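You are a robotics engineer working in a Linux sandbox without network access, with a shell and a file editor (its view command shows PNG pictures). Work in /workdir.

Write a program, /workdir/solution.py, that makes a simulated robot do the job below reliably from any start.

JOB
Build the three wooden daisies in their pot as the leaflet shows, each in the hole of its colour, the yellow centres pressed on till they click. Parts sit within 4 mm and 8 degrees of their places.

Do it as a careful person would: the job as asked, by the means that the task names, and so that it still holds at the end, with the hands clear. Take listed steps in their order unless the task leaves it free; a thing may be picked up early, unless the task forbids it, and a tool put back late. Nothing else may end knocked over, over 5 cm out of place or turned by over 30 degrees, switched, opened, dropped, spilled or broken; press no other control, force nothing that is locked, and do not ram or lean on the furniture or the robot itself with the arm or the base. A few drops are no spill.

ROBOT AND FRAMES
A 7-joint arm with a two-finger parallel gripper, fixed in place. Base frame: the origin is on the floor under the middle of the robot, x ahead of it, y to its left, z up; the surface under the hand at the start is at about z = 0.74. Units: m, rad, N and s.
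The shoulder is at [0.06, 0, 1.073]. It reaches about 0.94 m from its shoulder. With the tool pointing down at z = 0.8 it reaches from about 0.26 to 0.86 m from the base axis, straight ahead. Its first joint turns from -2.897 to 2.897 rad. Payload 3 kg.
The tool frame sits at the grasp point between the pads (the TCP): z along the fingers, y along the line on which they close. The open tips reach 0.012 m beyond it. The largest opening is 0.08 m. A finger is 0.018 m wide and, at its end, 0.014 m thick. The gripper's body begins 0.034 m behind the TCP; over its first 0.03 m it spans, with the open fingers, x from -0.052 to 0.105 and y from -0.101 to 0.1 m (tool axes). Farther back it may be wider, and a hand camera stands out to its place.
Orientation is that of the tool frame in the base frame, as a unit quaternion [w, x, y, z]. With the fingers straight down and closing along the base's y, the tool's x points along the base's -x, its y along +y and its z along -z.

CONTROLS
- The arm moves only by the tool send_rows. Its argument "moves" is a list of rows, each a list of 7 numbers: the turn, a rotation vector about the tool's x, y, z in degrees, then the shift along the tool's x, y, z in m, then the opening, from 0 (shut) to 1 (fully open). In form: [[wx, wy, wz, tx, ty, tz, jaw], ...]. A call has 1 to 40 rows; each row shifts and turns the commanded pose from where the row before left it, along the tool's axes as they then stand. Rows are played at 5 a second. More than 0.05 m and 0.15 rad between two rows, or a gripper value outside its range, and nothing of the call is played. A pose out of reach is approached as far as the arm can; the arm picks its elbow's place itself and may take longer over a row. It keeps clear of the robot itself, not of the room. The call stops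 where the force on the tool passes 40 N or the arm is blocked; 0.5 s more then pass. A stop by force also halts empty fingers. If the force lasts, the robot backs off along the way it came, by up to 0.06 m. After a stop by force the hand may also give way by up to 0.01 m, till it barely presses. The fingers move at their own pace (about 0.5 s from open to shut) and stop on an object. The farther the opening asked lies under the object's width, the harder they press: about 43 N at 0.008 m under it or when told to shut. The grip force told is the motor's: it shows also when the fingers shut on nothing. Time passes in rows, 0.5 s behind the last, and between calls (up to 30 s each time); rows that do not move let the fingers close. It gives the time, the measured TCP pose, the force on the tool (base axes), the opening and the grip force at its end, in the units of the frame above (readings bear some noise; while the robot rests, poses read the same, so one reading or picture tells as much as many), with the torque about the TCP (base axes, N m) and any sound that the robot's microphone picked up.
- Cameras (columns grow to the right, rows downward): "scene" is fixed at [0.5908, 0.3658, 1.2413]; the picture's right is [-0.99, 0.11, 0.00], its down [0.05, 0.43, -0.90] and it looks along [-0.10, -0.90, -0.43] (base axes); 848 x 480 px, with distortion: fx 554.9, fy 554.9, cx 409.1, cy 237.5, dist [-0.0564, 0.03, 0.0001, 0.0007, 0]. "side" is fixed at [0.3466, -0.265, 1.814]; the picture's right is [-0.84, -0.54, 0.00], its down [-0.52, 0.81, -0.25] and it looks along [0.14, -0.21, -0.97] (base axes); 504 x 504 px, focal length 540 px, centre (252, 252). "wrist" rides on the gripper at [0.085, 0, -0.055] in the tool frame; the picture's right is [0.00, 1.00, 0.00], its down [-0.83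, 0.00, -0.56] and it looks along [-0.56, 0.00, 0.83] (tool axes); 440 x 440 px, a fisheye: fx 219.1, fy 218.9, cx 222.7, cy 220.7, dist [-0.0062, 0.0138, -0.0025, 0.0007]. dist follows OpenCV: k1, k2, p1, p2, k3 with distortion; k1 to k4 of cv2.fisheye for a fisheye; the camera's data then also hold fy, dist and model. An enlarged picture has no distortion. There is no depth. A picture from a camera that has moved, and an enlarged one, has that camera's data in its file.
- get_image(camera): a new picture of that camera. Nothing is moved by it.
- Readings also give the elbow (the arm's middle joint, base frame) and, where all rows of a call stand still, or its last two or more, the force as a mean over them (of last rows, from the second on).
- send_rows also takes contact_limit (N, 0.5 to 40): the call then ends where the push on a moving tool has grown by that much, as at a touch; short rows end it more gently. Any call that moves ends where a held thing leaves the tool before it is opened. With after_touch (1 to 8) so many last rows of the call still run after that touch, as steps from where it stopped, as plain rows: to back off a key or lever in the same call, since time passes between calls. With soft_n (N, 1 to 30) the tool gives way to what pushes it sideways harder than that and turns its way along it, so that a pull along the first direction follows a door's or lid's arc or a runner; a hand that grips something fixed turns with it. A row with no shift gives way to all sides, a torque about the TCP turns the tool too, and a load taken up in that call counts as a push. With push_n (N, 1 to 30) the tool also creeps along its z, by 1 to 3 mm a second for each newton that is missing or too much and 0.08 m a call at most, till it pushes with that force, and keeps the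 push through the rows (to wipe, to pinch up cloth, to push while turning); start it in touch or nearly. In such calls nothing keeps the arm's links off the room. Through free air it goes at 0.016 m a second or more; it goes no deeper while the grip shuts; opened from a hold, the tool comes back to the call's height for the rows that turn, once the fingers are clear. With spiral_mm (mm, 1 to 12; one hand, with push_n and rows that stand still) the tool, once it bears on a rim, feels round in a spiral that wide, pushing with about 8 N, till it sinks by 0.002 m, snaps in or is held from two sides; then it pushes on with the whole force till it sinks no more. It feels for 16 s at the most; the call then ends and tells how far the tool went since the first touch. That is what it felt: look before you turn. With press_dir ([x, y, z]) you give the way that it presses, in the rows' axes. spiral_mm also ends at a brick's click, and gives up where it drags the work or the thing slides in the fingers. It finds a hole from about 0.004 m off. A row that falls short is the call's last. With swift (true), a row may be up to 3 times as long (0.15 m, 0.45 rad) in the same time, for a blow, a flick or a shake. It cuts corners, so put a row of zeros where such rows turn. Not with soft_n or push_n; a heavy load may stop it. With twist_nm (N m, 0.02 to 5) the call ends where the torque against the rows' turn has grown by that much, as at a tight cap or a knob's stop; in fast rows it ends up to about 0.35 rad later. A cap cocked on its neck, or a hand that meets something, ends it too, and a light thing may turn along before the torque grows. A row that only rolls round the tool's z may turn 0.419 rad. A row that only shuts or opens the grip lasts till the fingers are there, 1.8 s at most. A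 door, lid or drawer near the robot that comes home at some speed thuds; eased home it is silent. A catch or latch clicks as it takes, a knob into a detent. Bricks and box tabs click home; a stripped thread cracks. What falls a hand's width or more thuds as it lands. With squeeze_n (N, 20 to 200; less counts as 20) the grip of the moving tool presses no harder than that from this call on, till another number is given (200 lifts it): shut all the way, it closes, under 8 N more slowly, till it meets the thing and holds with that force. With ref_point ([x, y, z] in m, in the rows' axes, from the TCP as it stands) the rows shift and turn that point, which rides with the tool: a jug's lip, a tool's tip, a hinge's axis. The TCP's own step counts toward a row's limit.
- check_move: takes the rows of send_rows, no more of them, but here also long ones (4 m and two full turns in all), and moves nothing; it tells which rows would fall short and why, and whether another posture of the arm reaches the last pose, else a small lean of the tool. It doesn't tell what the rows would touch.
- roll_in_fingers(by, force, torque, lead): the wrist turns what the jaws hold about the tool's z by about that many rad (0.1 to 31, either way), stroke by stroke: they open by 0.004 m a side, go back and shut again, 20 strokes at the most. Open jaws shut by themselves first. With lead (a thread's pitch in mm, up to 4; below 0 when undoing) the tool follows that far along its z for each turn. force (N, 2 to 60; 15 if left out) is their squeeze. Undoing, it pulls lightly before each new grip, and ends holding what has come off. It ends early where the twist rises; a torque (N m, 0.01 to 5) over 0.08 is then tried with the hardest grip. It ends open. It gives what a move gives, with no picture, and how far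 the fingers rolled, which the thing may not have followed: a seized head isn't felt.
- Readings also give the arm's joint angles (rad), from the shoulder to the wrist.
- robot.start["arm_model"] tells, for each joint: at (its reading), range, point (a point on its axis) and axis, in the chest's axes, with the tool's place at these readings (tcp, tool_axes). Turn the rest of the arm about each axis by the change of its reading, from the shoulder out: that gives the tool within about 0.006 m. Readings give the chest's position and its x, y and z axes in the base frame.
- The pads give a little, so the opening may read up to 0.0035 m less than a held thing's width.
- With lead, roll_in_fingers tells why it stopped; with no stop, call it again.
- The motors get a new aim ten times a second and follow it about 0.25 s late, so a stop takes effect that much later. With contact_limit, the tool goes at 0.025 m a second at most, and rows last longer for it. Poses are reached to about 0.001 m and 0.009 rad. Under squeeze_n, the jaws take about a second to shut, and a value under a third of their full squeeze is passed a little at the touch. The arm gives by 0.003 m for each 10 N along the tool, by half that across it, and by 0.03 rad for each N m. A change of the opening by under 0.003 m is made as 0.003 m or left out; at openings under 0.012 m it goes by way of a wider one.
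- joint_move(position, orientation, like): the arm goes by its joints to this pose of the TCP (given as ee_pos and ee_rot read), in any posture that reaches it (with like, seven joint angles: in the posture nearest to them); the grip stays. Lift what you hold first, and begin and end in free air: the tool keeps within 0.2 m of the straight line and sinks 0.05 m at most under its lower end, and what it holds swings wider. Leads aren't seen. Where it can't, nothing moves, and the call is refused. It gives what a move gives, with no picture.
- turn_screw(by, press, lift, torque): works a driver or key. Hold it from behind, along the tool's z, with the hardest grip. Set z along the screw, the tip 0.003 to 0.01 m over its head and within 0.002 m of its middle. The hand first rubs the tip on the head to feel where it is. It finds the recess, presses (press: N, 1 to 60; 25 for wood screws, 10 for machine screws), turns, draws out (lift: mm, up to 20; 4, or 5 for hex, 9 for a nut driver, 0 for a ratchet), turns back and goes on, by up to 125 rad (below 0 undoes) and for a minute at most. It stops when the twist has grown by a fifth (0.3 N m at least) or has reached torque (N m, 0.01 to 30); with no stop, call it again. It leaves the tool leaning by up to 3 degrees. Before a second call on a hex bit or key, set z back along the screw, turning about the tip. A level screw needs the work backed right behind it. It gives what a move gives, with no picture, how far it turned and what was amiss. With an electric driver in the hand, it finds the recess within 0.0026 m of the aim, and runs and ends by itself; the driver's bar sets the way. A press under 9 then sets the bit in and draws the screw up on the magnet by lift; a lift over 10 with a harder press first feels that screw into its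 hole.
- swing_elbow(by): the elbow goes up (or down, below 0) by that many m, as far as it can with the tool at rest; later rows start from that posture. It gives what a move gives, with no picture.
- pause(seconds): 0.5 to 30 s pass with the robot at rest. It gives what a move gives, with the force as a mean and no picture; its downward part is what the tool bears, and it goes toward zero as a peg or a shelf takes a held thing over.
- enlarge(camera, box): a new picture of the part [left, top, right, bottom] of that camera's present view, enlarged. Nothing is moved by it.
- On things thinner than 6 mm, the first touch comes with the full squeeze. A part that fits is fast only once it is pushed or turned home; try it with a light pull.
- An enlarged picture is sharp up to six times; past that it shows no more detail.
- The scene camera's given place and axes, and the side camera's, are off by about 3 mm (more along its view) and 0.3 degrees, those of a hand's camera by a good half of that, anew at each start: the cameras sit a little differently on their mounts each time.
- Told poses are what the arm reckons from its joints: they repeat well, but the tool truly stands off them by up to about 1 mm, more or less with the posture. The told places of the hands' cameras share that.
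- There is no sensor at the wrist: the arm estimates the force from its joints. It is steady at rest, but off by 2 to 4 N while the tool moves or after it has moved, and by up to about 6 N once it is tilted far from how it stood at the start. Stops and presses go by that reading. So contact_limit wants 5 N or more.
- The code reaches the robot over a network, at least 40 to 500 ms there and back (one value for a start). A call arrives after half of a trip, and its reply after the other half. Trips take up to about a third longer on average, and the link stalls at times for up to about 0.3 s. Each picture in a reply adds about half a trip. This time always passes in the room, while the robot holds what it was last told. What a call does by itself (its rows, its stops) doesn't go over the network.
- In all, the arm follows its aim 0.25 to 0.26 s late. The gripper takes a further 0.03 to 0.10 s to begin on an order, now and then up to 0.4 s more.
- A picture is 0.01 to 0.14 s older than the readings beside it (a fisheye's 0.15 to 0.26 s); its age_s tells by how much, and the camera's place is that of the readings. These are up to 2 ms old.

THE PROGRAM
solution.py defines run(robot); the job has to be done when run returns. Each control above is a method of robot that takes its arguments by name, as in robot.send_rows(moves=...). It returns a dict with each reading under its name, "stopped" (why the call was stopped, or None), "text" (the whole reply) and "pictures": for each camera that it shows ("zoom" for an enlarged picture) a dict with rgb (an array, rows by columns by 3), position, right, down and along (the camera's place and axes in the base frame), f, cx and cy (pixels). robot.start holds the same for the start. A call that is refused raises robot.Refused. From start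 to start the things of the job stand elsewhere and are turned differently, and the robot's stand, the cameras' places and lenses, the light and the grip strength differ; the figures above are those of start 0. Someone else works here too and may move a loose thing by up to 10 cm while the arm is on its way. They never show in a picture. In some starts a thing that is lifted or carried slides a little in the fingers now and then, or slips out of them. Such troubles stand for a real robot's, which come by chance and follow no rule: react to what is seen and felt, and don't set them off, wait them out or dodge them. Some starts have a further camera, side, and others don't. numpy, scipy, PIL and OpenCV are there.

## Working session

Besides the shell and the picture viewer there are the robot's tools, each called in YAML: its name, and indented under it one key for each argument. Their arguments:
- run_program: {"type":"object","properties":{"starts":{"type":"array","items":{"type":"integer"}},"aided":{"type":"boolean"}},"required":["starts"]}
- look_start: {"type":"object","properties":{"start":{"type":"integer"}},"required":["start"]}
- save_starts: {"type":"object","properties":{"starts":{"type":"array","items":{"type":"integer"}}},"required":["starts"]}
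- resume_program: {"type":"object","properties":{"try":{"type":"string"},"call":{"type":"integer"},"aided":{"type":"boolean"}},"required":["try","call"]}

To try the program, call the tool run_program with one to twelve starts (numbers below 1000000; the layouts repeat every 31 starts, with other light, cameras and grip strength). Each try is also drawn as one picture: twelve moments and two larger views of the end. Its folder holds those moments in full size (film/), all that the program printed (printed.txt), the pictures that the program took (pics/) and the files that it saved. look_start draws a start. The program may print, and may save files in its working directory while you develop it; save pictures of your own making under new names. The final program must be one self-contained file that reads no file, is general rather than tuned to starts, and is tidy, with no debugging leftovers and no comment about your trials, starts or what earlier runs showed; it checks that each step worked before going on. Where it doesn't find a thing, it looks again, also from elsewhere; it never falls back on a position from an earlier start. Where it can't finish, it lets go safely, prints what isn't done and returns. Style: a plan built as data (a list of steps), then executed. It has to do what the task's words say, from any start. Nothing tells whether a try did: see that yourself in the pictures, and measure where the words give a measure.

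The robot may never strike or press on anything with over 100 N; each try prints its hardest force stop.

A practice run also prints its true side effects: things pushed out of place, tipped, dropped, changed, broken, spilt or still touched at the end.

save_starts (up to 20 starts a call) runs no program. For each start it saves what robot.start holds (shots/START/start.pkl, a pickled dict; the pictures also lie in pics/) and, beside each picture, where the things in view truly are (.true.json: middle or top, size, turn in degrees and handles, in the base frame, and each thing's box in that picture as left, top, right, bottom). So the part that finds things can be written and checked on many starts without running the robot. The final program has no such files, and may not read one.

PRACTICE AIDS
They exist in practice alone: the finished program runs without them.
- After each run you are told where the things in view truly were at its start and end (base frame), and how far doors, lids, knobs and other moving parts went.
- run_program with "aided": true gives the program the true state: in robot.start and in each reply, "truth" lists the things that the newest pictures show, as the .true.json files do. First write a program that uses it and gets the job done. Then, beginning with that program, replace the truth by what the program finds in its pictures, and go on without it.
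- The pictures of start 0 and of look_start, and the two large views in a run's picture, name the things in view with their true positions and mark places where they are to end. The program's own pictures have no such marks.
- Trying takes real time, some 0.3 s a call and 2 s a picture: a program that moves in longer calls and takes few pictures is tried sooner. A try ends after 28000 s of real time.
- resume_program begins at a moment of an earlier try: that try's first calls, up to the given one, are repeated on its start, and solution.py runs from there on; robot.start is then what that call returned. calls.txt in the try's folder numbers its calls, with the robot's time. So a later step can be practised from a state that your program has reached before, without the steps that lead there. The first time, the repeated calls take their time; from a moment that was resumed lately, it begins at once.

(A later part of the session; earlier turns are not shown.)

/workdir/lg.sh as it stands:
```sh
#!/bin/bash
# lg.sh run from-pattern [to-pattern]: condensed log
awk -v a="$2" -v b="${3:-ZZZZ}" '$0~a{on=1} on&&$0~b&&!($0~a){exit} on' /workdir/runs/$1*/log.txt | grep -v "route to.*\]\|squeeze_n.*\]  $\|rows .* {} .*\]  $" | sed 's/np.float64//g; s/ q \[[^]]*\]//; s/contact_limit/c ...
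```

run_program:
  starts: [102,103,104,106,107,108]
  aided: true

```text
start 102: the program ran to its end; ended at 811 s after 468 calls; force stops 0; side effects: none; picture: runs/030_start102/film.png
truly, at the start (base frame, m): short stem middle [0.75, 0.07, 0.804], turned -90.0 degrees; leaf sleeve middle [0.784, 0.032, 0.762], turned -91.0 degrees; large blue bloom middle [0.779, -0.139, 0.756], turned -154.0 degrees; medium stem middle [0.75, 0.14, 0.818], turned -90.0 degrees; leaf sleeve middle [0.666, -0.201, 0.762], turned 2.0 degrees; large pink bloom middle [0.742, -0.481, 0.756], turned 23.0 degrees; small white bloom middle [0.635, -0.24, 0.759], turned -90.0 degrees; long stem middle [0.75, 0.21, 0.833], turned -90.0 degrees; leaf sleeve middle [0.661, 0.187, 0.762], turned 167.0 degrees; large white bloom middle [0.749, -0.347, 0.756], turned 26.0 degrees; small pink bloom middle [0.635, -0.325, 0.759], turned -90.0 degrees; daisy centre middle [0.54, 0.07, 0.756], turned -90.0 degrees; daisy centre middle [0.471, 0.158, 0.747], turned -59.0 degrees; daisy centre middle [0.556, 0.307, 0.756], turned 69.0 degrees; daisy pot middle [0.63, -0.08, 0.777], turned -90.0 degrees; daisy work board middle [0.65, -0.08, 0.756], turned -90.0 degrees
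truly, at the end (base frame, m): short stem middle [0.61, -0.115, 0.832], turned 166.0 degrees; leaf sleeve middle [0.61, -0.045, 0.818], turned 150.0 degrees; large blue bloom middle [0.61, -0.116, 0.867], turned -126.0 degrees; medium stem middle [0.61, -0.045, 0.846], turned -180.0 degrees; leaf sleeve middle [0.67, -0.081, 0.818], turned -150.0 degrees; large pink bloom middle [0.61, -0.045, 0.887], turned -18.0 degrees; small white bloom middle [0.611, -0.045, 0.898], turned 179.0 degrees; long stem middle [0.67, -0.08, 0.861], turned -45.0 degrees; leaf sleeve middle [0.61, -0.116, 0.818], turned -90.0 degrees; large white bloom middle [0.67, -0.08, 0.917], turned 90.0 degrees; small pink bloom middle [0.67, -0.08, 0.928], turned -90.0 degrees; daisy centre middle [0.61, -0.045, 0.91], turned -116.0 degrees; daisy centre middle [0.67, -0.08, 0.94], turned -14.0 degrees; daisy centre middle [0.61, -0.116, 0.882], turned 173.0 degrees; daisy pot middle [0.63, -0.08, 0.777], turned -90.0 degrees; daisy work board middle [0.65, -0.08, 0.756], turned -90.0 degrees
The three daisies are built.

start 103: the program ran to its end; ended at 948 s after 453 calls; force stops 0; side effects: none; picture: runs/030_start103/film.png
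truly, at the start (base frame, m): short stem middle [0.8, 0.12, 0.804], turned -90.0 degrees; leaf sleeve middle [0.759, 0.101, 0.762], turned -118.0 degrees; large blue bloom middle [0.839, -0.103, 0.756], turned 89.0 degrees; medium stem middle [0.8, 0.19, 0.818], turned -90.0 degrees; leaf sleeve middle [0.817, 0.074, 0.762], turned -137.0 degrees; large pink bloom middle [0.832, -0.298, 0.756], turned -2.0 degrees; small white bloom middle [0.685, -0.19, 0.759], turned -90.0 degrees; long stem middle [0.8, 0.26, 0.833], turned -90.0 degrees; leaf sleeve middle [0.756, 0.245, 0.762], turned -117.0 degrees; large white bloom middle [0.751, -0.378, 0.756], turned -123.0 degrees; small pink bloom middle [0.685, -0.275, 0.759], turned -90.0 degrees; daisy centre middle [0.576, -0.052, 0.756], turned 174.0 degrees; daisy centre middle [0.548, 0.225, 0.756], turned 173.0 degrees; daisy centre middle [0.61, 0.236, 0.756], turned -49.0 degrees
truly, at the end (base frame, m): short stem middle [0.66, -0.065, 0.832], turned -179.0 degrees; leaf sleeve middle [0.654, 0.082, 0.757], turned -111.0 degrees; large blue bloom middle [0.574, 0.107, 0.756], turned 162.0 degrees; medium stem middle [0.66, 0.005, 0.846], turned -135.0 degrees; leaf sleeve middle [0.66, 0.005, 0.818], turned -29.0 degrees; large pink bloom middle [0.832, -0.298, 0.756], turned -2.0 degrees; small white bloom middle [0.685, -0.19, 0.759], turned -90.0 degrees; long stem middle [0.72, -0.03, 0.861], turned -180.0 degrees; leaf sleeve middle [0.66, -0.064, 0.818], turned -89.0 degrees; large white bloom middle [0.751, -0.378, 0.756], turned -123.0 degrees; small pink bloom middle [0.685, -0.275, 0.759], turned -90.0 degrees; daisy centre middle [0.576, -0.052, 0.756], turned 174.0 degrees; daisy centre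 middle [0.548, 0.225, 0.756], turned 173.0 degrees; daisy centre middle [0.61, 0.236, 0.756], turned -49.0 degrees; daisy pot middle [0.68, -0.03, 0.777], turned -90.0 degrees; daisy work board middle [0.7, -0.03, 0.756], turned -90.0 degrees
mount the leaf sleeve of the blue daisy: the leaf sleeve is not where it was
mount the leaf sleeve of the pink daisy: the leaf sleeve has slid in the fingers
shove leaf sleeve 17
shove leaf sleeve 103
shove leaf sleeve 38
shove leaf sleeve 0
mount the leaf sleeve of the white daisy: no leaf sleeve can be reached
shove leaf sleeve 0
mount the leaf sleeve of the white daisy: no leaf sleeve can be reached
shove leaf sleeve 0
mount the leaf sleeve of the white daisy: no leaf sleeve can be reached
shove leaf sleeve 0
mount the leaf sleeve of the white daisy: no leaf sleeve can be reached
shove leaf sleeve 0
mount the leaf sleeve of the white daisy: no leaf sleeve can be reached
shove leaf sleeve 0
mount the leaf sleeve of the white daisy: no leaf sleeve can be reached
shove leaf sleeve 0
mount the leaf sleeve of the white daisy: no leaf sleeve can be reached
shove leaf sleeve 0
mount the leaf sleeve of the white daisy: no leaf sleeve can be reached
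shove leaf sleeve 0
mount the leaf sleeve of the white daisy: no leaf sleeve can be reached
shove leaf sleeve 0
mount the leaf sleeve of the white daisy: no leaf sleeve can be reached
Not done: mount the leaf sleeve of the white daisy; align the leaf sleeve of the white daisy; mount the large blue bloom of the blue daisy; mount the large pink bloom of the pink daisy; mount the large white bloom of the white daisy; mount the small white bloom of the pink daisy; mount the small pink bloom of the white daisy; mount the yellow centre of the blue daisy; press the yellow centre of the blue daisy; mount the yellow centre of the pink daisy; press the yellow centre of the pink daisy; mount the yellow centre of the white daisy; press the yellow centre of the white daisy; align the leaf sleeve of the blue daisy; align the leaf sleeve of the pink daisy; align the leaf sleeve of the white daisy; inspect; withdraw

start 104: the program ran to its end; ended at 747 s after 456 calls; force stops 0; side effects: none; picture: runs/030_start104/film.png
truly, at the start (base frame, m): short stem middle [0.75, 0.12, 0.804], turned -90.0 degrees; leaf sleeve middle [0.723, 0.038, 0.762], turned -86.0 degrees; large blue bloom middle [0.759, -0.123, 0.756], turned -167.0 degrees; medium stem middle [0.75, 0.19, 0.818], turned -90.0 degrees; leaf sleeve middle [0.721, -0.048, 0.762], turned -80.0 degrees; large pink bloom middle [0.688, -0.426, 0.756], turned -98.0 degrees; small white bloom middle [0.635, -0.19, 0.759], turned -90.0 degrees; long stem middle [0.75, 0.26, 0.833], turned -90.0 degrees; leaf sleeve middle [0.706, 0.259, 0.762], turned -69.0 degrees; large white bloom middle [0.787, -0.291, 0.756], turned -165.0 degrees; small pink bloom middle [0.635, -0.275, 0.759],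 turned -90.0 degrees; daisy centre middle [0.598, -0.128, 0.756], turned -38.0 degrees; daisy centre middle [0.534, 0.266, 0.756], turned -33.0 degrees; daisy centre middle [0.504, 0.212, 0.756], turned 176.0 degrees; daisy pot middle [0.63, -0.03, 0.777], turned -90.0 degrees
truly, at the end (base frame, m): short stem middle [0.61, -0.065, 0.832], turned -121.0 degrees; leaf sleeve middle [0.61, -0.065, 0.818], turned 90.0 degrees; large blue bloom middle [0.61, -0.065, 0.867], turned 126.0 degrees; medium stem middle [0.61, 0.005, 0.846], turned 179.0 degrees; leaf sleeve middle [0.67, -0.03, 0.818], turned 28.0 degrees; large pink bloom middle [0.61, 0.005, 0.887], turned -126.0 degrees; small white bloom middle [0.61, 0.005, 0.898], turned -45.0 degrees; long stem middle [0.67, -0.03, 0.861], turned -151.0 degrees; leaf sleeve middle [0.61, 0.006, 0.818], turned 151.0 degrees; large white bloom middle [0.67, -0.03, 0.917], turned -55.0 degrees; small pink bloom middle [0.669, -0.03, 0.928], turned -90.0 degrees; daisy centre middle [0.67, -0.03, 0.94], turned -21.0 degrees; daisy centre middle [0.61, -0.065, 0.882], turned 73.0 degrees; daisy centre middle [0.61, 0.005, 0.91], turned 135.0 degrees; daisy pot middle [0.63, -0.03, 0.777], turned -90.0 degrees; daisy work board middle [0.65, -0.03, 0.756], turned -90.0 degrees
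mount the large white bloom of the white daisy: the fingers did not close on the large white bloom
The three daisies are built.

start 106: the program ran to its end; ended at 754 s after 489 calls; force stops 0; side effects: none; picture: runs/030_start106/film.png
truly, at the start (base frame, m): short stem middle [0.75, 0.22, 0.804], turned -90.0 degrees; leaf sleeve middle [0.786, -0.056, 0.762], turned 91.0 degrees; large blue bloom middle [0.711, -0.052, 0.756], turned 29.0 degrees; medium stem middle [0.75, 0.29, 0.818], turned -90.0 degrees; leaf sleeve middle [0.761, 0.174, 0.762], turned 25.0 degrees; large pink bloom middle [0.612, -0.252, 0.756], turned 94.0 degrees; small white bloom middle [0.635, -0.09, 0.759], turned -90.0 degrees; long stem middle [0.75, 0.36, 0.833], turned -90.0 degrees; leaf sleeve middle [0.655, 0.304, 0.762], turned -19.0 degrees; large white bloom middle [0.709, -0.312, 0.756], turned 78.0 degrees; small pink bloom middle [0.635, -0.175, 0.759], turned -90.0 degrees; daisy centre middle [0.54, 0.22, 0.756], turned -90.0 degrees; daisy centre middle [0.503, 0.305, 0.756], turned 50.0 degrees; daisy centre middle [0.347, 0.309, 0.747], turned -46.0 degrees; daisy pot middle [0.63, 0.07, 0.777], turned -90.0 degrees
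truly, at the end (base frame, m): short stem middle [0.61, 0.035, 0.832], turned -120.0 degrees; leaf sleeve middle [0.67, 0.071, 0.818], turned -151.0 degrees; large blue bloom middle [0.61, 0.035, 0.867], turned 18.0 degrees; medium stem middle [0.61, 0.105, 0.846], turned -151.0 degrees; leaf sleeve middle [0.61, 0.105, 0.818], turned -30.0 degrees; large pink bloom middle [0.61, 0.105, 0.887], turned -162.0 degrees; small white bloom middle [0.61, 0.105, 0.898], turned -45.0 degrees; long stem middle [0.67, 0.07, 0.861], turned -60.0 degrees; leaf sleeve middle [0.61, 0.035, 0.818], turned -91.0 degrees; large white bloom middle [0.671, 0.071, 0.917], turned 162.0 degrees; small pink bloom middle [0.671, 0.071, 0.928], turned -37.0 degrees; daisy centre middle [0.61, 0.105, 0.91], turned -135.0 degrees; daisy centre middle [0.61, 0.035, 0.882], turned 152.0 degrees; daisy centre middle [0.67, 0.071, 0.94], turned -31.0 degrees; daisy pot middle [0.63, 0.07, 0.777], turned -90.0 degrees; daisy work board middle [0.65, 0.07, 0.756], turned -90.0 degrees
mount the yellow centre of the pink daisy: the yellow centre lies otherwise than it seemed
The three daisies are built.

start 107: the program ran to its end; ended at 686 s after 465 calls; force stops 0; side effects: none; picture: runs/030_start107/film.png
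truly, at the start (base frame, m): short stem middle [0.75, 0.22, 0.804], turned -90.0 degrees; leaf sleeve middle [0.767, 0.063, 0.762], turned -34.0 degrees; large blue bloom middle [0.756, -0.054, 0.756], turned -50.0 degrees; medium stem middle [0.75, 0.29, 0.818], turned -90.0 degrees; leaf sleeve middle [0.655, 0.279, 0.762], turned 178.0 degrees; large pink bloom middle [0.817, -0.199, 0.756], turned -12.0 degrees; small white bloom middle [0.635, -0.09, 0.759], turned -90.0 degrees; long stem middle [0.75, 0.36, 0.833], turned -90.0 degrees; leaf sleeve middle [0.812, 0.408, 0.762], turned -147.0 degrees; large white bloom middle [0.625, -0.301, 0.756], turned 126.0 degrees; small pink bloom middle [0.635, -0.175, 0.759], turned -90.0 degrees; daisy centre middle [0.5, -0.04, 0.756], turned 158.0 degrees; daisy centre middle [0.498, 0.309, 0.756], turned 87.0 degrees; daisy centre middle [0.551, 0.365, 0.756], turned 115.0 degrees; daisy pot middle [0.63, 0.07, 0.777], turned -90.0 degrees; daisy work board middle [0.65, 0.07, 0.756], turned -90.0 degrees
truly, at the end (base frame, m): short stem middle [0.61, 0.035, 0.832], turned -165.0 degrees; leaf sleeve middle [0.67, 0.07, 0.818], turned 29.0 degrees; large blue bloom middle [0.61, 0.035, 0.867], turned -19.0 degrees; medium stem middle [0.61, 0.105, 0.846], turned -61.0 degrees; leaf sleeve middle [0.61, 0.034, 0.818], turned -90.0 degrees; large pink bloom middle [0.61, 0.106, 0.887], turned -19.0 degrees; small white bloom middle [0.61, 0.105, 0.898], turned -45.0 degrees; long stem middle [0.67, 0.07, 0.861], turned -31.0 degrees; leaf sleeve middle [0.61, 0.105, 0.818], turned 151.0 degrees; large white bloom middle [0.67, 0.07, 0.917], turned -163.0 degrees; small pink bloom middle [0.67, 0.07,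 0.928], turned -46.0 degrees; daisy centre middle [0.67, 0.07, 0.94], turned -141.0 degrees; daisy centre middle [0.61, 0.035, 0.882], turned -169.0 degrees; daisy centre middle [0.61, 0.105, 0.91], turned 68.0 degrees; daisy pot middle [0.63, 0.07, 0.777], turned -90.0 degrees; daisy work board middle [0.65, 0.07, 0.756], turned -90.0 degrees
mount the leaf sleeve of the blue daisy: the leaf sleeve has slid in the fingers
The three daisies are built.

start 108: the program ran to its end; ended at 873 s after 506 calls; force stops 0; side effects: none; picture: runs/030_start108/film.png
truly, at the start (base frame, m): short stem middle [0.8, 0.07, 0.804], turned -90.0 degrees; leaf sleeve middle [0.678, 0.105, 0.762], turned 102.0 degrees; large blue bloom middle [0.821, -0.048, 0.756], turned 7.0 degrees; medium stem middle [0.8, 0.14, 0.818], turned -90.0 degrees; leaf sleeve middle [0.754, 0.028, 0.762], turned 108.0 degrees; large pink bloom middle [0.693, -0.397, 0.756], turned 104.0 degrees; small white bloom middle [0.685, -0.24, 0.759], turned -90.0 degrees; long stem middle [0.8, 0.21, 0.833], turned -90.0 degrees; leaf sleeve middle [0.734, 0.254, 0.762], turned -178.0 degrees; large white bloom middle [0.842, -0.414, 0.756], turned -20.0 degrees; small pink bloom middle [0.685, -0.325, 0.759], turned -90.0 degrees; daisy centre middle [0.59, 0.07, 0.756], turned -90.0 degrees; daisy centre middle [0.548, 0.194, 0.756], turned -145.0 degrees; daisy centre middle [0.604, 0.202, 0.756], turned 14.0 degrees
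truly, at the end (base frame, m): short stem middle [0.66, -0.115, 0.832], turned -90.0 degrees; leaf sleeve middle [0.66, -0.115, 0.818], turned 90.0 degrees; large blue bloom middle [0.66, -0.116, 0.867], turned 126.0 degrees; medium stem middle [0.66, -0.045, 0.846], turned -106.0 degrees; leaf sleeve middle [0.72, -0.08, 0.818], turned 30.0 degrees; large pink bloom middle [0.66, -0.045, 0.887], turned 161.0 degrees; small white bloom middle [0.66, -0.045, 0.898], turned -135.0 degrees; long stem middle [0.721, -0.08, 0.861], turned -105.0 degrees; leaf sleeve middle [0.66, -0.045, 0.818], turned 150.0 degrees; large white bloom middle [0.721, -0.08, 0.917], turned -126.0 degrees; small pink bloom middle [0.721, -0.08, 0.928], turned -90.0 degrees; daisy centre middle [0.721, -0.08, 0.94], turned -102.0 degrees; daisy centre middle [0.66, -0.115, 0.882], turned -25.0 degrees; daisy centre middle [0.66, -0.045, 0.91], turned -34.0 degrees; daisy pot middle [0.68, -0.08, 0.777], turned -90.0 degrees; daisy work board middle [0.7, -0.08, 0.756], turned -90.0 degrees
mount the pink stem of the pink daisy: things have moved near the pink stem
The three daisies are built.
```

```bash
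cd /workdir && ls runs/029_start111 && cat runs/029_start111/printed.txt | head -20; cat dev/dbg.py | head -70
```

```text
calls.txt
film
film.png
fits
log.txt
pics
printed.txt
scene.pkl
solution.py
states
The three daisies are built.


# ======== practice logging (not part of the final program)
import os, sys, time, pickle
np.set_printoptions(precision=2,suppress=True,linewidth=190)
_LOG=open('log.txt','w'); _T0=time.time(); _N=[0]; _TRUTH={}; _CALLS=[0]
def log(*a): print(f'[{time.time()-_T0:5.0f} c{_CALLS[0]}]',*a,file=_LOG,flush=True)
_print=print
def print(*a,**k):
    if 'file' in k or not str(a[0]).startswith('  '): _print(*a,**k)
    if 'file' not in k: log('PRINT',*a)
def ps(T): return f"{np.round(T[:3,3]*1000,1)} lean {lean_of(T)/DEG:.1f} spin {spin_of(T)/DEG:.1f}"
def pt(T):
    h,l=heading_and_lean(T); return f"{np.round(T[:3,3]*1000,1)} head {h/DEG:.0f} tilt {-l[1]/DEG:.0f} roll {l[0]/DEG:.0f}"
def overlay(shape,T,view,screens=(),held=False):
    im=np.ascontiguousarray(np.clip(view.rgb,0,255).astype(np.uint8)[:,:,::-1])
    W=view.tool@T if held else T
    ch,outer=outline(shape,W,view,screens,200)
    for (u,v),o in zip(view.project(apply(W,shape.edges[ch,0])),outer):
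        cv2.circle(im,(int(u*16),int(v*16)),11,(0,0,255) if o else (0,255,255),-1,cv2.LINE_AA,4)
    return im
def _name(shape): return getattr(shape,'name',None) or [k for k,v in globals().items() if v is shape][0]
def _near(name,p):
    n={'yellow centre':'daisy centre','blue stem':'short stem','pink stem':'medium stem','white stem':'long stem'}.get(name,name)
    c=[t for t in _TRUTH.get('all',[]) if t['name']==n]
    if not c: return ''
    t=min(c,key=lambda t:np.linalg.norm(t['centre']-p)); return f"err {(p-t['centre'])*1000} (true yaw {t['yaw']} tilt {t['tilt']})"
_PICS={}
class _P(pickle.Pickler):
    def persistent_id(s,o):
        if isinstance(o,View): return ('view',*o.lens['_id'],o.camera,o.tool,o.hand,o._bal)
        if isinstance(o,(Convex,Shape)): return ('obj',GER[id(o)])
_vinit=View.__init__
def _vi(self,picture,camera=None,tool=None,opening=0.0,balance=(1,1,1)):
    _vinit(self,picture,camera,tool,opening,balance); self._bal=balance
View.__init__=_vi
_fit=fit
def fit(shape,guess,views,leeway,reach=4*MM,screens=(),held=False,pivot=None,most=260):
    T,s=_fit(shape,guess,views,leeway,reach,screens,held,pivot,most)
    who=sys._getframe(1).f_code.co_name
    if most>=200 and who not in ('find_leaflet','find_stems','<listcomp>','<dictcomp>','best_fit'): _report(who,shape,guess,views,leeway,reach,screens,held,pivot,T,s)
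    return T,s
_best=best_fit
def best_fit(shape,guesses,views,leeway,reach=4*MM,screens=(),held=False,pivot=None):
    T,s=_best(shape,guesses,views,leeway,reach,screens,held,pivot)
    _report(sys._getframe(1).f_code.co_name.replace('search','measure_hold'),shape,guesses[0],views,leeway,reach,screens,held,pivot,T,s); return T,s
def _report(who,shape,guess,views,leeway,reach,screens,held,pivot,T,s):
    if 1:
        _N[0]+=1; name=_name(shape); W=views[-1].tool@T if held and views else T
        log(f'  fit#{_N[0]} {who} {name}{" held" if held else ""} n={len(views)} score {s:.2f} {ps(T) if not held else T[:3,3]*1000} moved {(T[:3,3]-guess[:3,3])*1000} {turn_between(guess,T)/DEG}',_near(name,apply(W,shape.middle)))
        os.makedirs('fits',exist_ok=True)
        _P(open(f'fits/{_N[0]:03d}.pkl','wb')).dump(dict(shape=shape,guess=guess,views=views,leeway=leeway,reach=reach,screens=list(screens),held=held,pivot=pivot,result=T,score=s,who=who,truth=_TRUTH.get('all')))
        if views: cv2.imwrite(f'fits/{_N[0]:03d}.jpg',np.hstack([overlay(shape,T,v,screens,held) for v in views]))
class _Robot:
    def __init__(s,r): s._r=r; s.start=r.start; s.Refused=r.Refused
    def __getattr__(s,n):
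        f=getattr(s._r,n)
        def g(**k):
            _CALLS[0]+=1
            try: r=f(**k)
            except Exception as e: log('REFUSED',n,e); raise
            for c,p in (r.get('pictures') or {}).items(): p['_id']=(_CALLS[0],c)
            if r.get('truth') is not None:
                seen=r['truth']; _TRUTH['all']=seen+[t for t in _TRUTH.get('all',[]) if not any(u['name']==t['name'] and (np.linalg.norm(np.subtract(u['centre'],t['centre']))<.02 or t['name'] not in('daisy centre','leaf sleeve')) for u in seen)]
            if n=='swing_elbow': log('    swing',np.array(r['ee_pos'])*1000,'q',np.array(r['joint angles']),r['stopped'])
            if n=='send_rows':
                o={a:b for a,b in k.items() if a!='moves'}
                if o or r['stopped'] or r.get('heard') or len(k['moves'])>3: log(f'    rows {len(k["moves"])} {o} ->',np.array(r['ee_pos'])*1000,'F',r['ft_force'],'open',r['opening'],r['finger_force'],'q',np.array(r['joint angles']),(r['stopped'] or '')[:150],r.get('heard') or '')
            return r
        return g
```

```bash
cd /workdir && W=210 ./lg.sh 030_start103 "STEP.*leaf sleeve of the white" | head -120
```

```text
[ 534 c240] === STEP mount the leaf sleeve of the white daisy
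[ 535 c240] choices leaf sleeve [-69.24 83.21 8.2 ] 0 [] 0.3s
[ 539 c242] fit#75 refit leaf sleeve n=1 score 0.54 [773.9 48.3 756.3] lean 89.6 spin 39.1 moved [-0.19 -0.22 0.16] [-0.21 -0.02 -0.14] err [-0.8 0.25 -0.57] (yaw -141.0 tilt 90)
[ 546 c242] shoves leaf sleeve [773.9 48.3 756.3] lean 89.6 spin 39.1 17 ('[802.5 8.5 765.1] head 60 tilt -15 roll -0', array([-43. , 74.48, 0. ])) 7.3s
[ 552 c245] rows 8 {'cl': 6} -> [802.1 8.6 764.4] F [-2.9, -1.3, 2.5] open 0.0 27.1 
[ 564 c246] rows 18 {'cl': 6} -> [760.7 82.2 764.5] F [-1.3, -1.9, 0.5] open 0.0 27.3 
[ 590 c254] fit#76 refit leaf sleeve n=2 score 0.53 [722.1 94.5 756.3] lean 90.1 spin 60.3 moved [ 0.01 0.05 -0.18] [-0.03 -0.01 0.07] err [-0.56 0.08 -0.71] (yaw -120.0 tilt 90)
[ 590 c254] identify green 2 at [-117.57 33.05 8. ] area 752 len 52 -> leaf sleeve 15.3s
[ 590 c254] ident#77
[ 590 c254] choices leaf sleeve [-118.89 34.3 8.27] 0 [] 0.3s
[ 600 c256] fit#78 refit leaf sleeve n=1 score 0.54 [721.7 94.6 756.4] lean 89.7 spin 60.6 moved [-0.42 0.07 0.1 ] [-0.45 0.09 0.21] err [-0.96 0.18 -0.51] (yaw -120.0 tilt 90)
[ 607 c256] shoves leaf sleeve [721.7 94.6 756.4] lean 89.7 spin 60.6 103 ('[768. 91.4 767.3] head 30 tilt -0 roll -18', array([-86., 0., 0.])) 7.4s
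[ 614 c259] rows 8 {'cl': 6} -> [768.8 90.2 766.7] F [-1.8, -0.1, 0.9] open 0.0 27.1 
[ 627 c261] rows 18 {'cl': 6} -> [682.9 90.7 765.9] F [-0.8, 0.0, 2.0] open 0.0 27.1 
[ 653 c269] fit#79 refit leaf sleeve n=2 score 0.53 [648.7 87.8 755.9] lean 89.5 spin 67.6 moved [-0. -0.01 0.06] [0.06 0.03 0.1 ] err [-0.36 -0.42 -1. ] (yaw -114.0 tilt 90)
[ 653 c269] identify green 2 at [-112.67 -38.99 8. ] area 828 len 54 -> leaf sleeve 15.9s
[ 653 c269] ident#80
[ 653 c269] choices leaf sleeve [-113.46 -38.51 7.98] 0 [] 0.4s
[ 662 c271] fit#81 refit leaf sleeve n=1 score 0.62 [649.4 87.9 756.2] lean 90.4 spin 66.7 moved [0.68 0.04 0.29] [ 0.92 0.22 -1.12] err [ 0.35 -0.33 -0.92] (yaw -114.0 tilt 90)
[ 665 c271] shoves leaf sleeve [649.4 87.9 756.2] lean 90.4 spin 66.7 38 ('[697.6 85.8 765.1] head 90 tilt -15 roll 0', array([-16., 0., 0.])) 2.8s
[ 671 c274] rows 8 {'cl': 6} -> [697.3 85.6 766.2] F [-2.2, -3.3, 1.7] open 0.0 26.8 
[ 673 c276] rows 4 {'cl': 6} -> [681.9 85.3 765.3] F [-1.3, -2.4, 0.0] open 0.0 27.5 
[ 701 c284] fit#82 refit leaf sleeve n=2 score 0.54 [641.3 86.7 756.5] lean 90.7 spin 68.5 moved [ 0.03 0.01 -0.05] [ 0.11 -0.03 -0.01] err [-0.57 0.08 -0.65] (yaw -111.0 tilt 90)
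[ 701 c284] identify green 2 at [-111.12 -46.26 8. ] area 932 len 53 -> leaf sleeve 17.9s
[ 701 c284] ident#83
[ 701 c284] choices leaf sleeve [-112.95 -45.72 8.34] 0 [] 0.4s
[ 711 c286] fit#84 refit leaf sleeve n=1 score 0.61 [641.5 86.5 756.5] lean 90.5 spin 69.4 moved [ 0.22 -0.22 -0.05] [-0.19 0.24 0.63] err [-0.33 -0.09 -0.66] (yaw -111.0 tilt 90)
[ 711 c286] shoves leaf sleeve [641.5 86.5 756.5] lean 90.5 spin 69.4 0 [] 0.2s
[ 712 c287] PRINT mount the leaf sleeve of the white daisy: no leaf sleeve can be reached
[ 719 c292] fit#85 measure_leaves leaf sleeve n=2 score 0.66 [659.8 -64.4 804.9] lean 0.1 spin -89.2 moved [-0.51 -0.04 0.76] [ 0.09 -0.03 0.1 ] err [-0.25 -0.37 -0.06] (yaw -89.0 tilt 0)
[ 726 c296] fit#86 measure_leaves leaf sleeve n=2 score 0.62 [659.7 4.8 804.7] lean 0.4 spin -29.4 moved [-0.47 -0.48 0.26] [ 0.11 -0.35 0.01] err [-0.35 -0.16 -0.3 ] (yaw -29.0 tilt 0)
[ 748 c302] fit#87 refit leaf sleeve n=2 score 0.54 [641.3 86.5 756.3] lean 90.7 spin 68.6 moved [ 0.04 0.01 -0.17] [0.12 0.05 0.1 ] err [-0.52 -0.09 -0.9 ] (yaw -111.0 tilt 90)
[ 748 c302] identify green 2 at [-111.08 -46.14 8. ] area 950 len 54 -> leaf sleeve 16.0s
[ 748 c302] ident#88
[ 749 c302] choices leaf sleeve [-112.79 -45.67 8.08] 0 [] 0.3s
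[ 758 c304] fit#89 refit leaf sleeve n=1 score 0.61 [641.7 86.5 756.4] lean 90.5 spin 69.5 moved [0.38 0.01 0.13] [-0.17 0.26 0.62] err [-0.12 -0.03 -0.74] (yaw -111.0 tilt 90)
[ 759 c304] shoves leaf sleeve [641.7 86.5 756.4] lean 90.5 spin 69.5 0 [] 0.9s
[ 760 c305] PRINT mount the leaf sleeve of the white daisy: no leaf sleeve can be reached
[ 766 c310] fit#90 measure_leaves leaf sleeve n=2 score 0.66 [659.5 -64.2 804.8] lean 0.1 spin -89.2 moved [-0.77 0.14 0.67] [ 0.12 0.01 -0. ] err [-0.52 -0.2 -0.16] (yaw -89.0 tilt 0)
[ 773 c314] fit#91 measure_leaves leaf sleeve n=2 score 0.62 [659.8 4.8 804.8] lean 0.4 spin -29.3 moved [-0.42 -0.53 0.34] [ 0.12 -0.38 0.01] err [-0.3 -0.21 -0.22] (yaw -29.0 tilt 0)
[ 796 c320] fit#92 refit leaf sleeve n=2 score 0.53 [641.5 86.6 756.3] lean 90.7 spin 68.5 moved [ 0.08 0.03 -0.27] [ 0.1 -0.01 0.06] err [-0.33 -0.01 -0.87] (yaw -111.0 tilt 90)
[ 796 c320] identify green 2 at [-111.28 -46.29 8. ] area 940 len 54 -> leaf sleeve 16.5s
[ 796 c320] ident#93
[ 796 c320] choices leaf sleeve [-112.87 -45.48 8.11] 0 [] 0.4s
[ 805 c322] fit#94 refit leaf sleeve n=1 score 0.61 [641.7 86.6 756.4] lean 90.5 spin 69.4 moved [ 0.2 -0.05 0.09] [-0.23 0.25 0.6 ] err [-0.11 -0.01 -0.73] (yaw -111.0 tilt 90)
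[ 806 c322] shoves leaf sleeve [641.7 86.6 756.4] lean 90.5 spin 69.4 0 [] 0.8s
[ 807 c323] PRINT mount the leaf sleeve of the white daisy: no leaf sleeve can be reached
[ 813 c328] fit#95 measure_leaves leaf sleeve n=2 score 0.65 [659.6 -64.4 804.9] lean 0.1 spin -89.2 moved [-0.67 -0.02 0.72] [ 0.12 0. -0.01] err [-0.41 -0.36 -0.1 ] (yaw -89.0 tilt 0)
[ 819 c332] fit#96 measure_leaves leaf sleeve n=2 score 0.63 [659.8 4.8 804.7] lean 0.4 spin -29.4 moved [-0.45 -0.49 0.27] [ 0.11 -0.4 -0. ] err [-0.34 -0.16 -0.29] (yaw -29.0 tilt 0)
[ 843 c338] fit#97 refit leaf sleeve n=2 score 0.53 [641.3 86.8 756.1] lean 90.7 spin 68.6 moved [ 0.08 0.03 -0.28] [ 0.04 -0.03 0.02] err [-0.52 0.14 -1.01] (yaw -111.0 tilt 90)
[ 843 c338] identify green 2 at [-111.38 -46.05 8. ] area 954 len 54 -> leaf sleeve 16.5s
[ 843 c338] ident#98
[ 843 c338] choices leaf sleeve [-113.02 -45.68 7.97] 0 [] 0.3s
[ 852 c340] fit#99 refit leaf sleeve n=1 score 0.61 [641.8 86.6 756.6] lean 90.5 spin 69.5 moved [ 0.48 -0.19 0.47] [-0.17 0.3 0.61] err [-0.02 0.01 -0.5 ] (yaw -111.0 tilt 90)
[ 853 c340] shoves leaf sleeve [641.8 86.6 756.6] lean 90.5 spin 69.5 0 [] 0.8s
[ 853 c341] PRINT mount the leaf sleeve of the white daisy: no leaf sleeve can be reached
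[ 859 c346] fit#100 measure_leaves leaf sleeve n=2 score 0.66 [659.6 -64.2 805. ] lean 0.1 spin -89.1 moved [-0.65 0.12 0.81] [ 0.07 -0.01 0.02] err [-0.38 -0.2 -0.02] (yaw -89.0 tilt 0)
[ 867 c350] fit#101 measure_leaves leaf sleeve n=2 score 0.62 [659.7 4.7 804.7] lean 0.4 spin -29.4 moved [-0.48 -0.58 0.26] [ 0.11 -0.39 -0.01] err [-0.37 -0.25 -0.3 ] (yaw -29.0 tilt 0)
[ 875 c356] fit#102 refit leaf sleeve n=2 score 0.54 [641.4 86.8 756.2] lean 90.8 spin 68.5 moved [ 0.01 0.02 -0.02] [ 0.12 -0.01 0.08] err [-0.48 0.13 -0.93] (yaw -111.0 tilt 90)
[ 875 c356] identify green 2 at [-111.14 -46.25 8. ] area 952 len 54 -> leaf sleeve 2.0s
[ 875 c356] ident#103
[ 875 c356] choices leaf sleeve [-113.01 -45.63 8.05] 0 [] 0.3s
[ 878 c358] fit#104 refit leaf sleeve n=1 score 0.61 [641.7 86.5 756.4] lean 90.5 spin 69.3 moved [ 0.28 -0.29 0.18] [-0.29 0.22 0.56] err [-0.18 -0.11 -0.69] (yaw -111.0 tilt 90)
[ 878 c358] shoves leaf sleeve [641.7 86.5 756.4] lean 90.5 spin 69.3 0 [] 0.2s
[ 879 c359] PRINT mount the leaf sleeve of the white daisy: no leaf sleeve can be reached
[ 887 c364] fit#105 measure_leaves leaf sleeve n=2 score 0.65 [659.7 -64.4 805. ] lean 0.1 spin -89.2 moved [-0.56 -0.03 0.8 ] [ 0.14 0. -0.02] err [-0.31 -0.36 -0.02] (yaw -89.0 tilt 0)
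[ 893 c368] fit#106 measure_leaves leaf sleeve n=2 score 0.63 [659.8 4.8 804.8] lean 0.3 spin -29.3 moved [-0.42 -0.54 0.38] [ 0.1 -0.33 0.01] err [-0.3 -0.21 -0.18] (yaw -29.0 tilt 0)
[ 915 c374] fit#107 refit leaf sleeve n=2 score 0.54 [641.5 86.7 756.5] lean 90.8 spin 68.5 moved [ 0.04 0.02 -0.14] [ 0.01 -0.03 -0.04] err [-0.35 0.12 -0.68] (yaw -111.0 tilt 90)
[ 915 c374] identify green 2 at [-111.52 -45.82 8. ] area 947 len 54 -> leaf sleeve 15.8s
[ 915 c374] ident#108
[ 915 c374] choices leaf sleeve [-113. -45.5 8.3] 0 [] 0.3s
[ 923 c376] fit#109 refit leaf sleeve n=1 score 0.60 [641.8 86.7 756.4] lean 90.5 spin 69.4 moved [ 0.26 -0.04 -0.08] [-0.26 0.22 0.64] err [-0.07 0.13 -0.71] (yaw -111.0 tilt 90)
[ 924 c376] shoves leaf sleeve [641.8 86.7 756.4] lean 90.5 spin 69.4 0 [] 0.7s
[ 924 c377] PRINT mount the leaf sleeve of the white daisy: no leaf sleeve can be reached
[ 930 c382] fit#110 measure_leaves leaf sleeve n=2 score 0.66 [659.8 -64.4 804.9] lean 0.2 spin -89.2 moved [-0.5 -0.03 0.74] [ 0.16 -0.04 -0.02] err [-0.26 -0.36 -0.09] (yaw -89.0 tilt 0)
[ 936 c386] fit#111 measure_leaves leaf sleeve n=2 score 0.62 [660. 4.7 804.9] lean 0.4 spin -29.4 moved [-0.21 -0.58 0.47] [ 0.08 -0.42 -0.02] err [-0.1 -0.24 -0.08] (yaw -29.0 tilt 0)
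[ 946 c392] fit#112 refit leaf sleeve n=2 score 0.54 [641.4 86.7 756.5] lean 90.8 spin 68.8 moved [ 0.02 0.01 -0.03] [0.19 0.03 0.14] err [-0.41 0.1 -0.71] (yaw -111.0 tilt 90)
[ 946 c392] identify green 2 at [-111.32 -46.28 8. ] area 954 len 54 -> leaf sleeve 2.7s
[ 946 c392] ident#113
[ 946 c392] choices leaf sleeve [-112.98 -45.56 8.27] 0 [] 0.4s
[ 950 c394] fit#114 refit leaf sleeve n=1 score 0.60 [641.6 86.5 756.3] lean 90.5 spin 69.4 moved [ 0.16 -0.2 -0.14] [-0.33 0.21 0.38] err [-0.23 -0.05 -0.78] (yaw -111.0 tilt 90)
[ 950 c394] shoves leaf sleeve [641.6 86.5 756.3] lean 90.5 spin 69.4 0 [] 0.2s
[ 950 c395] PRINT mount the leaf sleeve of the white daisy: no leaf sleeve can be reached
[ 957 c400] fit#115 measure_leaves leaf sleeve n=2 score 0.65 [659.6 -64.1 804.9] lean 0.1 spin -89.1 moved [-0.65 0.22 0.77] [0.07 0.04 0.06] err [-0.39 -0.12 -0.05] (yaw -89.0 tilt 0)
[ 964 c404] fit#116 measure_leaves leaf sleeve n=2 score 0.63 [659.7 4.8 804.8] lean 0.3 spin -29.3 moved [-0.46 -0.48 0.37] [ 0.11 -0.31 0.06] err [-0.33 -0.16 -0.19] (yaw -29.0 tilt 0)
[ 985 c410] fit#117 refit leaf sleeve n=2 score 0.54 [641.3 86.7 756.5] lean 90.8 spin 68.6 moved [ 0.05 0.01 -0.2 ] [-0.01 -0.01 0.04] err [-0.53 0.11 -0.68] (yaw -111.0 tilt 90)
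[ 985 c410] identify green 2 at [-111.28 -46.25 8. ] area 954 len 53 -> leaf sleeve 14.6s
[ 985 c410] ident#118
[ 986 c410] choices leaf sleeve [-112.98 -45.68 8.3 ] 0 [] 0.4s
[ 994 c412] fit#119 refit leaf sleeve n=1 score 0.60 [641.8 86.5 756.5] lean 90.5 spin 69.3 moved [ 0.45 -0.26 -0.01] [-0.25 0.24 0.52] err [-0.06 -0.11 -0.63] (yaw -111.0 tilt 90)
[ 994 c412] shoves leaf sleeve [641.8 86.5 756.5] lean 90.5 spin 69.3 0 [] 0.2s
[ 995 c413] PRINT mount the leaf sleeve of the white daisy: no leaf sleeve can be reached
[ 1002 c418] fit#120 measure_leaves leaf sleeve n=2 score 0.65 [659.7 -64.4 805. ] lean 0.2 spin -89.2 moved [-0.61 -0.02 0.83] [ 0.16 -0.04 -0.06] err [-0.36 -0.34 0. ] (yaw -89.0 tilt 0)
[ 1009 c422] fit#121 measure_leaves leaf sleeve n=2 score 0.63 [659.7 4.8 804.9] lean 0.4 spin -29.4 moved [-0.47 -0.56 0.42] [ 0.13 -0.38 -0.04] err [-0.36 -0.23 -0.14] (yaw -29.0 tilt 0)
[ 1030 c428] fit#122 refit leaf sleeve n=2 score 0.54 [641.3 86.8 756.6] lean 90.7 spin 68.5 moved [ 0.04 0.02 -0.16] [ 0.05 -0.02 -0.02] err [-0.58 0.21 -0.53] (yaw -111.0 tilt 90)
[ 1030 c428] identify green 2 at [-111.16 -46.28 8. ] area 943 len 54 -> leaf sleeve 14.7s
[ 1030 c428] ident#123
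[ 1030 c428] choices leaf sleeve [-113.09 -45.73 8.45] 0 [] 0.3s
[ 1037 c430] fit#124 refit leaf sleeve n=1 score 0.61 [641.9 86.4 756.5] lean 90.5 spin 69.3 moved [ 0.62 -0.42 -0.18] [-0.17 0.23 0.6 ] err [ 0.06 -0.15 -0.67] (yaw -111.0 tilt 90)
[ 1038 c430] shoves leaf sleeve [641.9 86.4 756.5] lean 90.5 spin 69.3 0 [] 0.7s
[ 1039 c431] PRINT mount the leaf sleeve of the white daisy: no leaf sleeve can be reached
[ 1045 c436] fit#125 measure_leaves leaf sleeve n=2 score 0.65 [659.7 -64.1 804.9] lean 0.1 spin -89.2 moved [-0.53 0.2 0.74] [ 0.11 -0.02 0.04] err [-0.28 -0.13 -0.08] (yaw -89.0 tilt 0)
[ 1051 c440] fit#126 measure_leaves leaf sleeve n=2 score 0.62 [659.7 4.7 804.8] lean 0.4 spin -29.3 moved [-0.47 -0.57 0.38] [ 0.13 -0.34 0.03] err [-0.35 -0.25 -0.18] (yaw -29.0 tilt 0)
[ 1073 c446] fit#127 refit leaf sleeve n=2 score 0.54 [641.4 86.9 756.6] lean 90.8 spin 68.6 moved [-0.01 0. 0.07] [0.1 0.02 0.08] err [-0.5 0.3 -0.6] (yaw -111.0 tilt 90)
[ 1073 c446] identify green 2 at [-111.36 -46.13 8. ] area 963 len 54 -> leaf sleeve 16.1s
[ 1073 c446] ident#128
[ 1073 c446] choices leaf sleeve [-113.18 -45.65 8.38] 0 [] 0.4s
[ 1081 c448] fit#129 refit leaf sleeve n=1 score 0.61 [641.8 86.7 756.5] lean 90.5 spin 69.3 moved [ 0.44 -0.27 -0.11] [-0.28 0.22 0.47] err [-0.04 0.08 -0.64] (yaw -111.0 tilt 90)
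[ 1082 c448] shoves leaf sleeve [641.8 86.7 756.5] lean 90.5 spin 69.3 0 [] 0.7s
[ 1083 c449] PRINT mount the leaf sleeve of the white daisy: no leaf sleeve can be reached
[ 1084 c450] === STEP put away
[ 1084 c450] === STEP withdraw
[ 1086 c453] PRINT Not done: mount the leaf sleeve of the white daisy; align the leaf sleeve of the white daisy; mount the large blue bloom of the blue daisy; mount the large pink bloom of the pink daisy; mount
```

View /workdir/runs/030_start103/film.png

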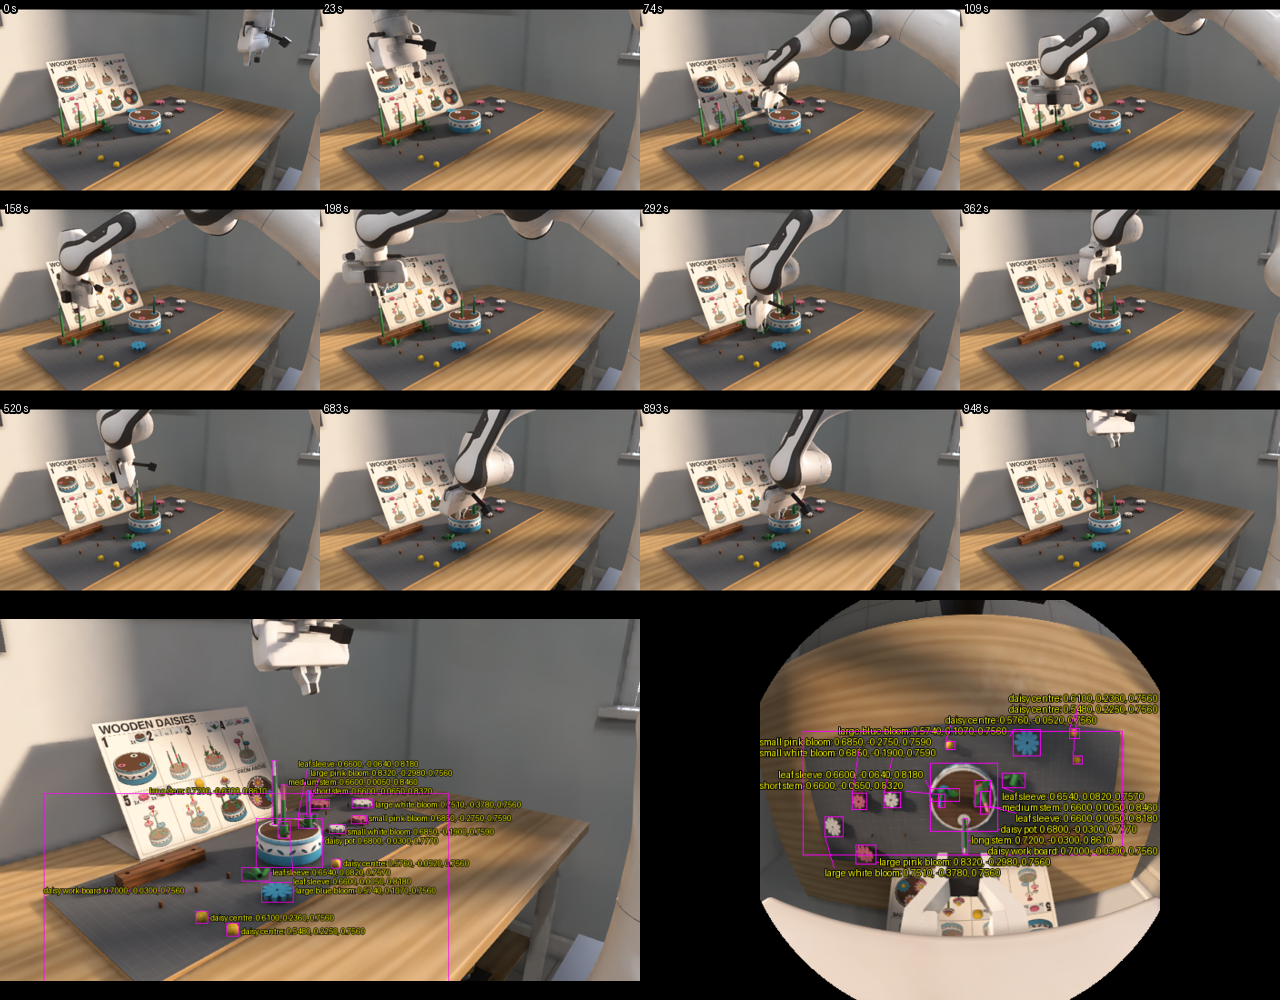

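```bash
cd /workdir && W=200 ./lg.sh 030_start103 "STEP mount the leaf sleeve of the blue" "STEP mount the leaf sleeve of the pink" | head -50; cat dev/lib.py; ls runs/030_start103/states | head -50
```

```text
[ 342 c163] === STEP mount the leaf sleeve of the blue daisy
[ 343 c163] choices leaf sleeve [-131.95 59.59 13.12] 9 [(0.6, 0, 0), (0.7, 0, 0), (0.7, 0, 0), (0.8, -7, 0)] 1.7s
[ 347 c163] choices leaf sleeve [-104.92 117.64 13.02] 18 [(1.8, 0, 0), (2.2, 0, 0), (2.2, -7, 0), (2.4, 0, 0)] 3.3s
[ 348 c163] choices leaf sleeve [-275.94 56.59 13.02] 9 [(0.8, 0, 0), (0.9, 0, 0), (1.0, 7, 0), (1.1, -7, 0)] 1.4s
[ 357 c166] fit#58 refit leaf sleeve n=1 score 0.00 [758.9 101.4 748.3] lean 0.2 spin 62.2 moved [0.14 0.19 0.14] [ 0.12 -0.11 -0.21] err [-0.12 0.32 -0.73] (yaw -118.0 tilt 0)
[ 357 c166] fit#59 refit leaf sleeve n=1 score 0.00 [759.1 101.5 748. ] lean 0.0 spin 62.1 moved [ 0.03 -0.01 0. ] [ 0. -0. -0.17] err [ 0.05 0.49 -0.98] (yaw -118.0 tilt 0)
[ 357 c166] PRINT mount the leaf sleeve of the blue daisy: the leaf sleeve is not where it was
[ 380 c173] fit#60 refit leaf sleeve n=2 score 0.53 [774.1 48.5 756.2] lean 89.8 spin 39.3 moved [ 0.03 0.01 -0.01] [ 0.06 -0.05 -0.02] err [-0.6 0.48 -0.78] (yaw -141.0 tilt 90)
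[ 380 c173] identify green 2 at [-68.75 78.15 8. ] area 731 len 47 -> leaf sleeve 15.8s
[ 380 c173] ident#61
[ 383 c173] choices leaf sleeve [-104.92 117.64 13.02] 18 [(1.8, 0, 0), (2.2, -7, 0), (2.2, 0, 0), (2.4, 0, 0)] 2.7s
[ 384 c173] choices leaf sleeve [-275.94 56.59 13.02] 9 [(0.8, 0, 0), (0.9, 0, 0), (1.0, 7, 0), (1.1, -7, 0)] 1.4s
[ 385 c173] choices leaf sleeve [-69.24 83.21 8.2 ] 0 [] 0.3s
[ 396 c176] fit#62 refit leaf sleeve n=1 score 0.65 [755.7 245.2 748.5] lean 0.2 spin 63.5 moved [0.11 0.04 0.44] [-0.06 -0.17 0.06] err [-0.33 0.16 -0.52] (yaw -117.0 tilt 0)
[ 396 c176] fit#63 refit leaf sleeve n=1 score 0.66 [755.7 245.2 748.4] lean 0.0 spin 63.4 moved [-0.29 -0.22 0.38] [-0. -0. -0.04] err [-0.3 0.17 -0.6 ] (yaw -117.0 tilt 0)
[ 398 c178] rows 5 {'cl': 6} -> [755.8 245.4 778.7] F [-0.4, -1.8, 1.8] open 0.0258 0.1 
[ 399 c179] rows 2 {'cl': 6} -> [756.3 244.6 773.7] F [-1.0, -0.8, 0.8] open 0.0258 0.0 
[ 404 c182] fit#64 measure_hold leaf sleeve held n=1 score 0.61 [ 0.22 -0.05 25.51] moved [ 0.28 -0.12 -0.3 ] [-0.48 -0.05 3.17] err [-0.2 -0.42 -0.76] (yaw -114.0 tilt 0)
[ 422 c189] fit#65 measure_hold leaf sleeve held n=1 score 0.58 [ 0.51 -0.05 28.46] moved [0.3 0. 2.96] [0.2 0.32 1.78] err [-0.93 -0.03 -0.6 ] (yaw -88.0 tilt 0)
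[ 424 c190] fit#66 measure_daisy blue stem n=2 score 0.71 [660.3 -63.8 780.2] lean 0.2 spin -90.0 moved [-0. 0.55 0. ] [0.17 0.18 0. ] err [ 0.12 1.06 -0.82] (yaw -180.0 tilt 0)
[ 426 c191] rows 3 {'cl': 6} -> [660.3 -63.8 914.1] F [-2.8, -2.0, 1.8] open 0.0146 34.6 
[ 428 c192] rows 5 {'cl': 6} -> [660.3 -64.3 903.3] F [-2.0, -1.8, 2.7] open 0.0146 34.8 
[ 428 c192] PRINT nudge [0. 0.] reached -7.3
[ 430 c193] rows 4 {'cl': 6} -> [660.3 -63.5 891.1] F [-3.1, -1.2, 2.1] open 0.0146 34.7 
[ 433 c194] rows 5 {'cl': 6} -> [660.1 -63.5 878.9] F [-1.5, -0.6, 3.6] open 0.0146 35.1 
[ 433 c194] PRINT nudge [0. 0.] reached -8.7
[ 439 c195] rows 8 {'cl': 6} -> [661. -63.5 856.2] F [-0.4, 0.1, 2.3] open 0.0146 35.0 
[ 439 c195] PRINT reached 23.6 of 24.5
[ 444 c198] fit#67 find_on_seat leaf sleeve n=1 score 0.64 [660. -64.2 805.1] lean 0.1 spin -89.3 moved [-0.26 0.16 0.92] [ 0.06 -0.01 0.7 ] err [ 0. -0.17 0.09] (yaw -89.0 tilt 0)
[ 444 c198] === STEP align the leaf sleeve of the blue daisy
"""offline helpers: exec the program parts, load pictures and replay logged fits"""
import glob,json,pickle,sys,time,os
_src=''.join(open(f).read() for f in sorted(glob.glob('/workdir/dev/p[0-9]*.py')))
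exec(compile(_src,'sol','exec'),globals())
exec(open('/workdir/dev/vis.py').read(),globals())
exec(open('/workdir/dev/reg.py').read(),globals())
def picture(run,n,cam='zoom'):
    # n = the dbg call number (as in log.txt and calls.txt)
    calls=[int(l.split()[0]) for l in open(f'{run}/calls.txt') if l.split()[-1] in('enlarge','get_image')]
    files=sorted((f for f in os.listdir(f'{run}/pics') if f.endswith('.png') and not f.startswith('000_')),key=lambda f:int(f.split('_')[0]))
    f=f'{run}/pics/'+files[calls.index(n)]
    p=json.load(open(f[:-3]+'json')); p['rgb']=cv2.imread(f)[:,:,::-1]; return p
def load_fit(run,n):
    class U(pickle.Unpickler):
        def persistent_load(s,k):
            if k[0]=='obj': return REG[k[1]]
            _,num,cam,camera,tool,hand,bal=k
            v=View(picture(run,num,cam),camera,tool,0.0,bal); v.hand=hand; return v
    return U(open(f'{run}/fits/{n:03d}.pkl','rb')).load()
def load_builder(run,call=None):
    calls=sorted(int(f[:-4]) for f in os.listdir(f'{run}/states'))
    d=pickle.load(open(f'{run}/states/{max(c for c in calls if call is None or c<=call)}.pkl','rb'))
    b=Builder.__new__(Builder); b.hand=Hand.__new__(Hand); b.hand.__dict__.update(d['hand']); b.hand.robot=None
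    b.hand.chain=Chain.__new__(Chain); b.hand.chain.__dict__.update(d['chain']); b.hand.lens=dict(d['lens'],rgb=np.zeros((440,440,3),np.uint8))
    b.scene=Scene(**d['scene'],parts=[Part(KINDS[n],T,da) for n,T,da in d['parts']]); b.load=b.grip=b.hold=b.last_seen=None
    return b
def pt(T):
    h,l=heading_and_lean(T); return f"{np.round(T[:3,3]*1000,1)} head {h/DEG:.0f} tilt {-l[1]/DEG:.0f} roll {l[0]/DEG:.0f}"
def load_ident(run,n):
    d=load_fit(run,n); sc=Scene(**d['scene'],parts=[Part(KINDS[a],T,da) for a,T,da in d['parts']])
    return [Patch(**s) for s in d['sightings']],sc,d['truth']
0.pkl
106.pkl
134.pkl
163.pkl
198.pkl
240.pkl
450.pkl
55.pkl
74.pkl
```

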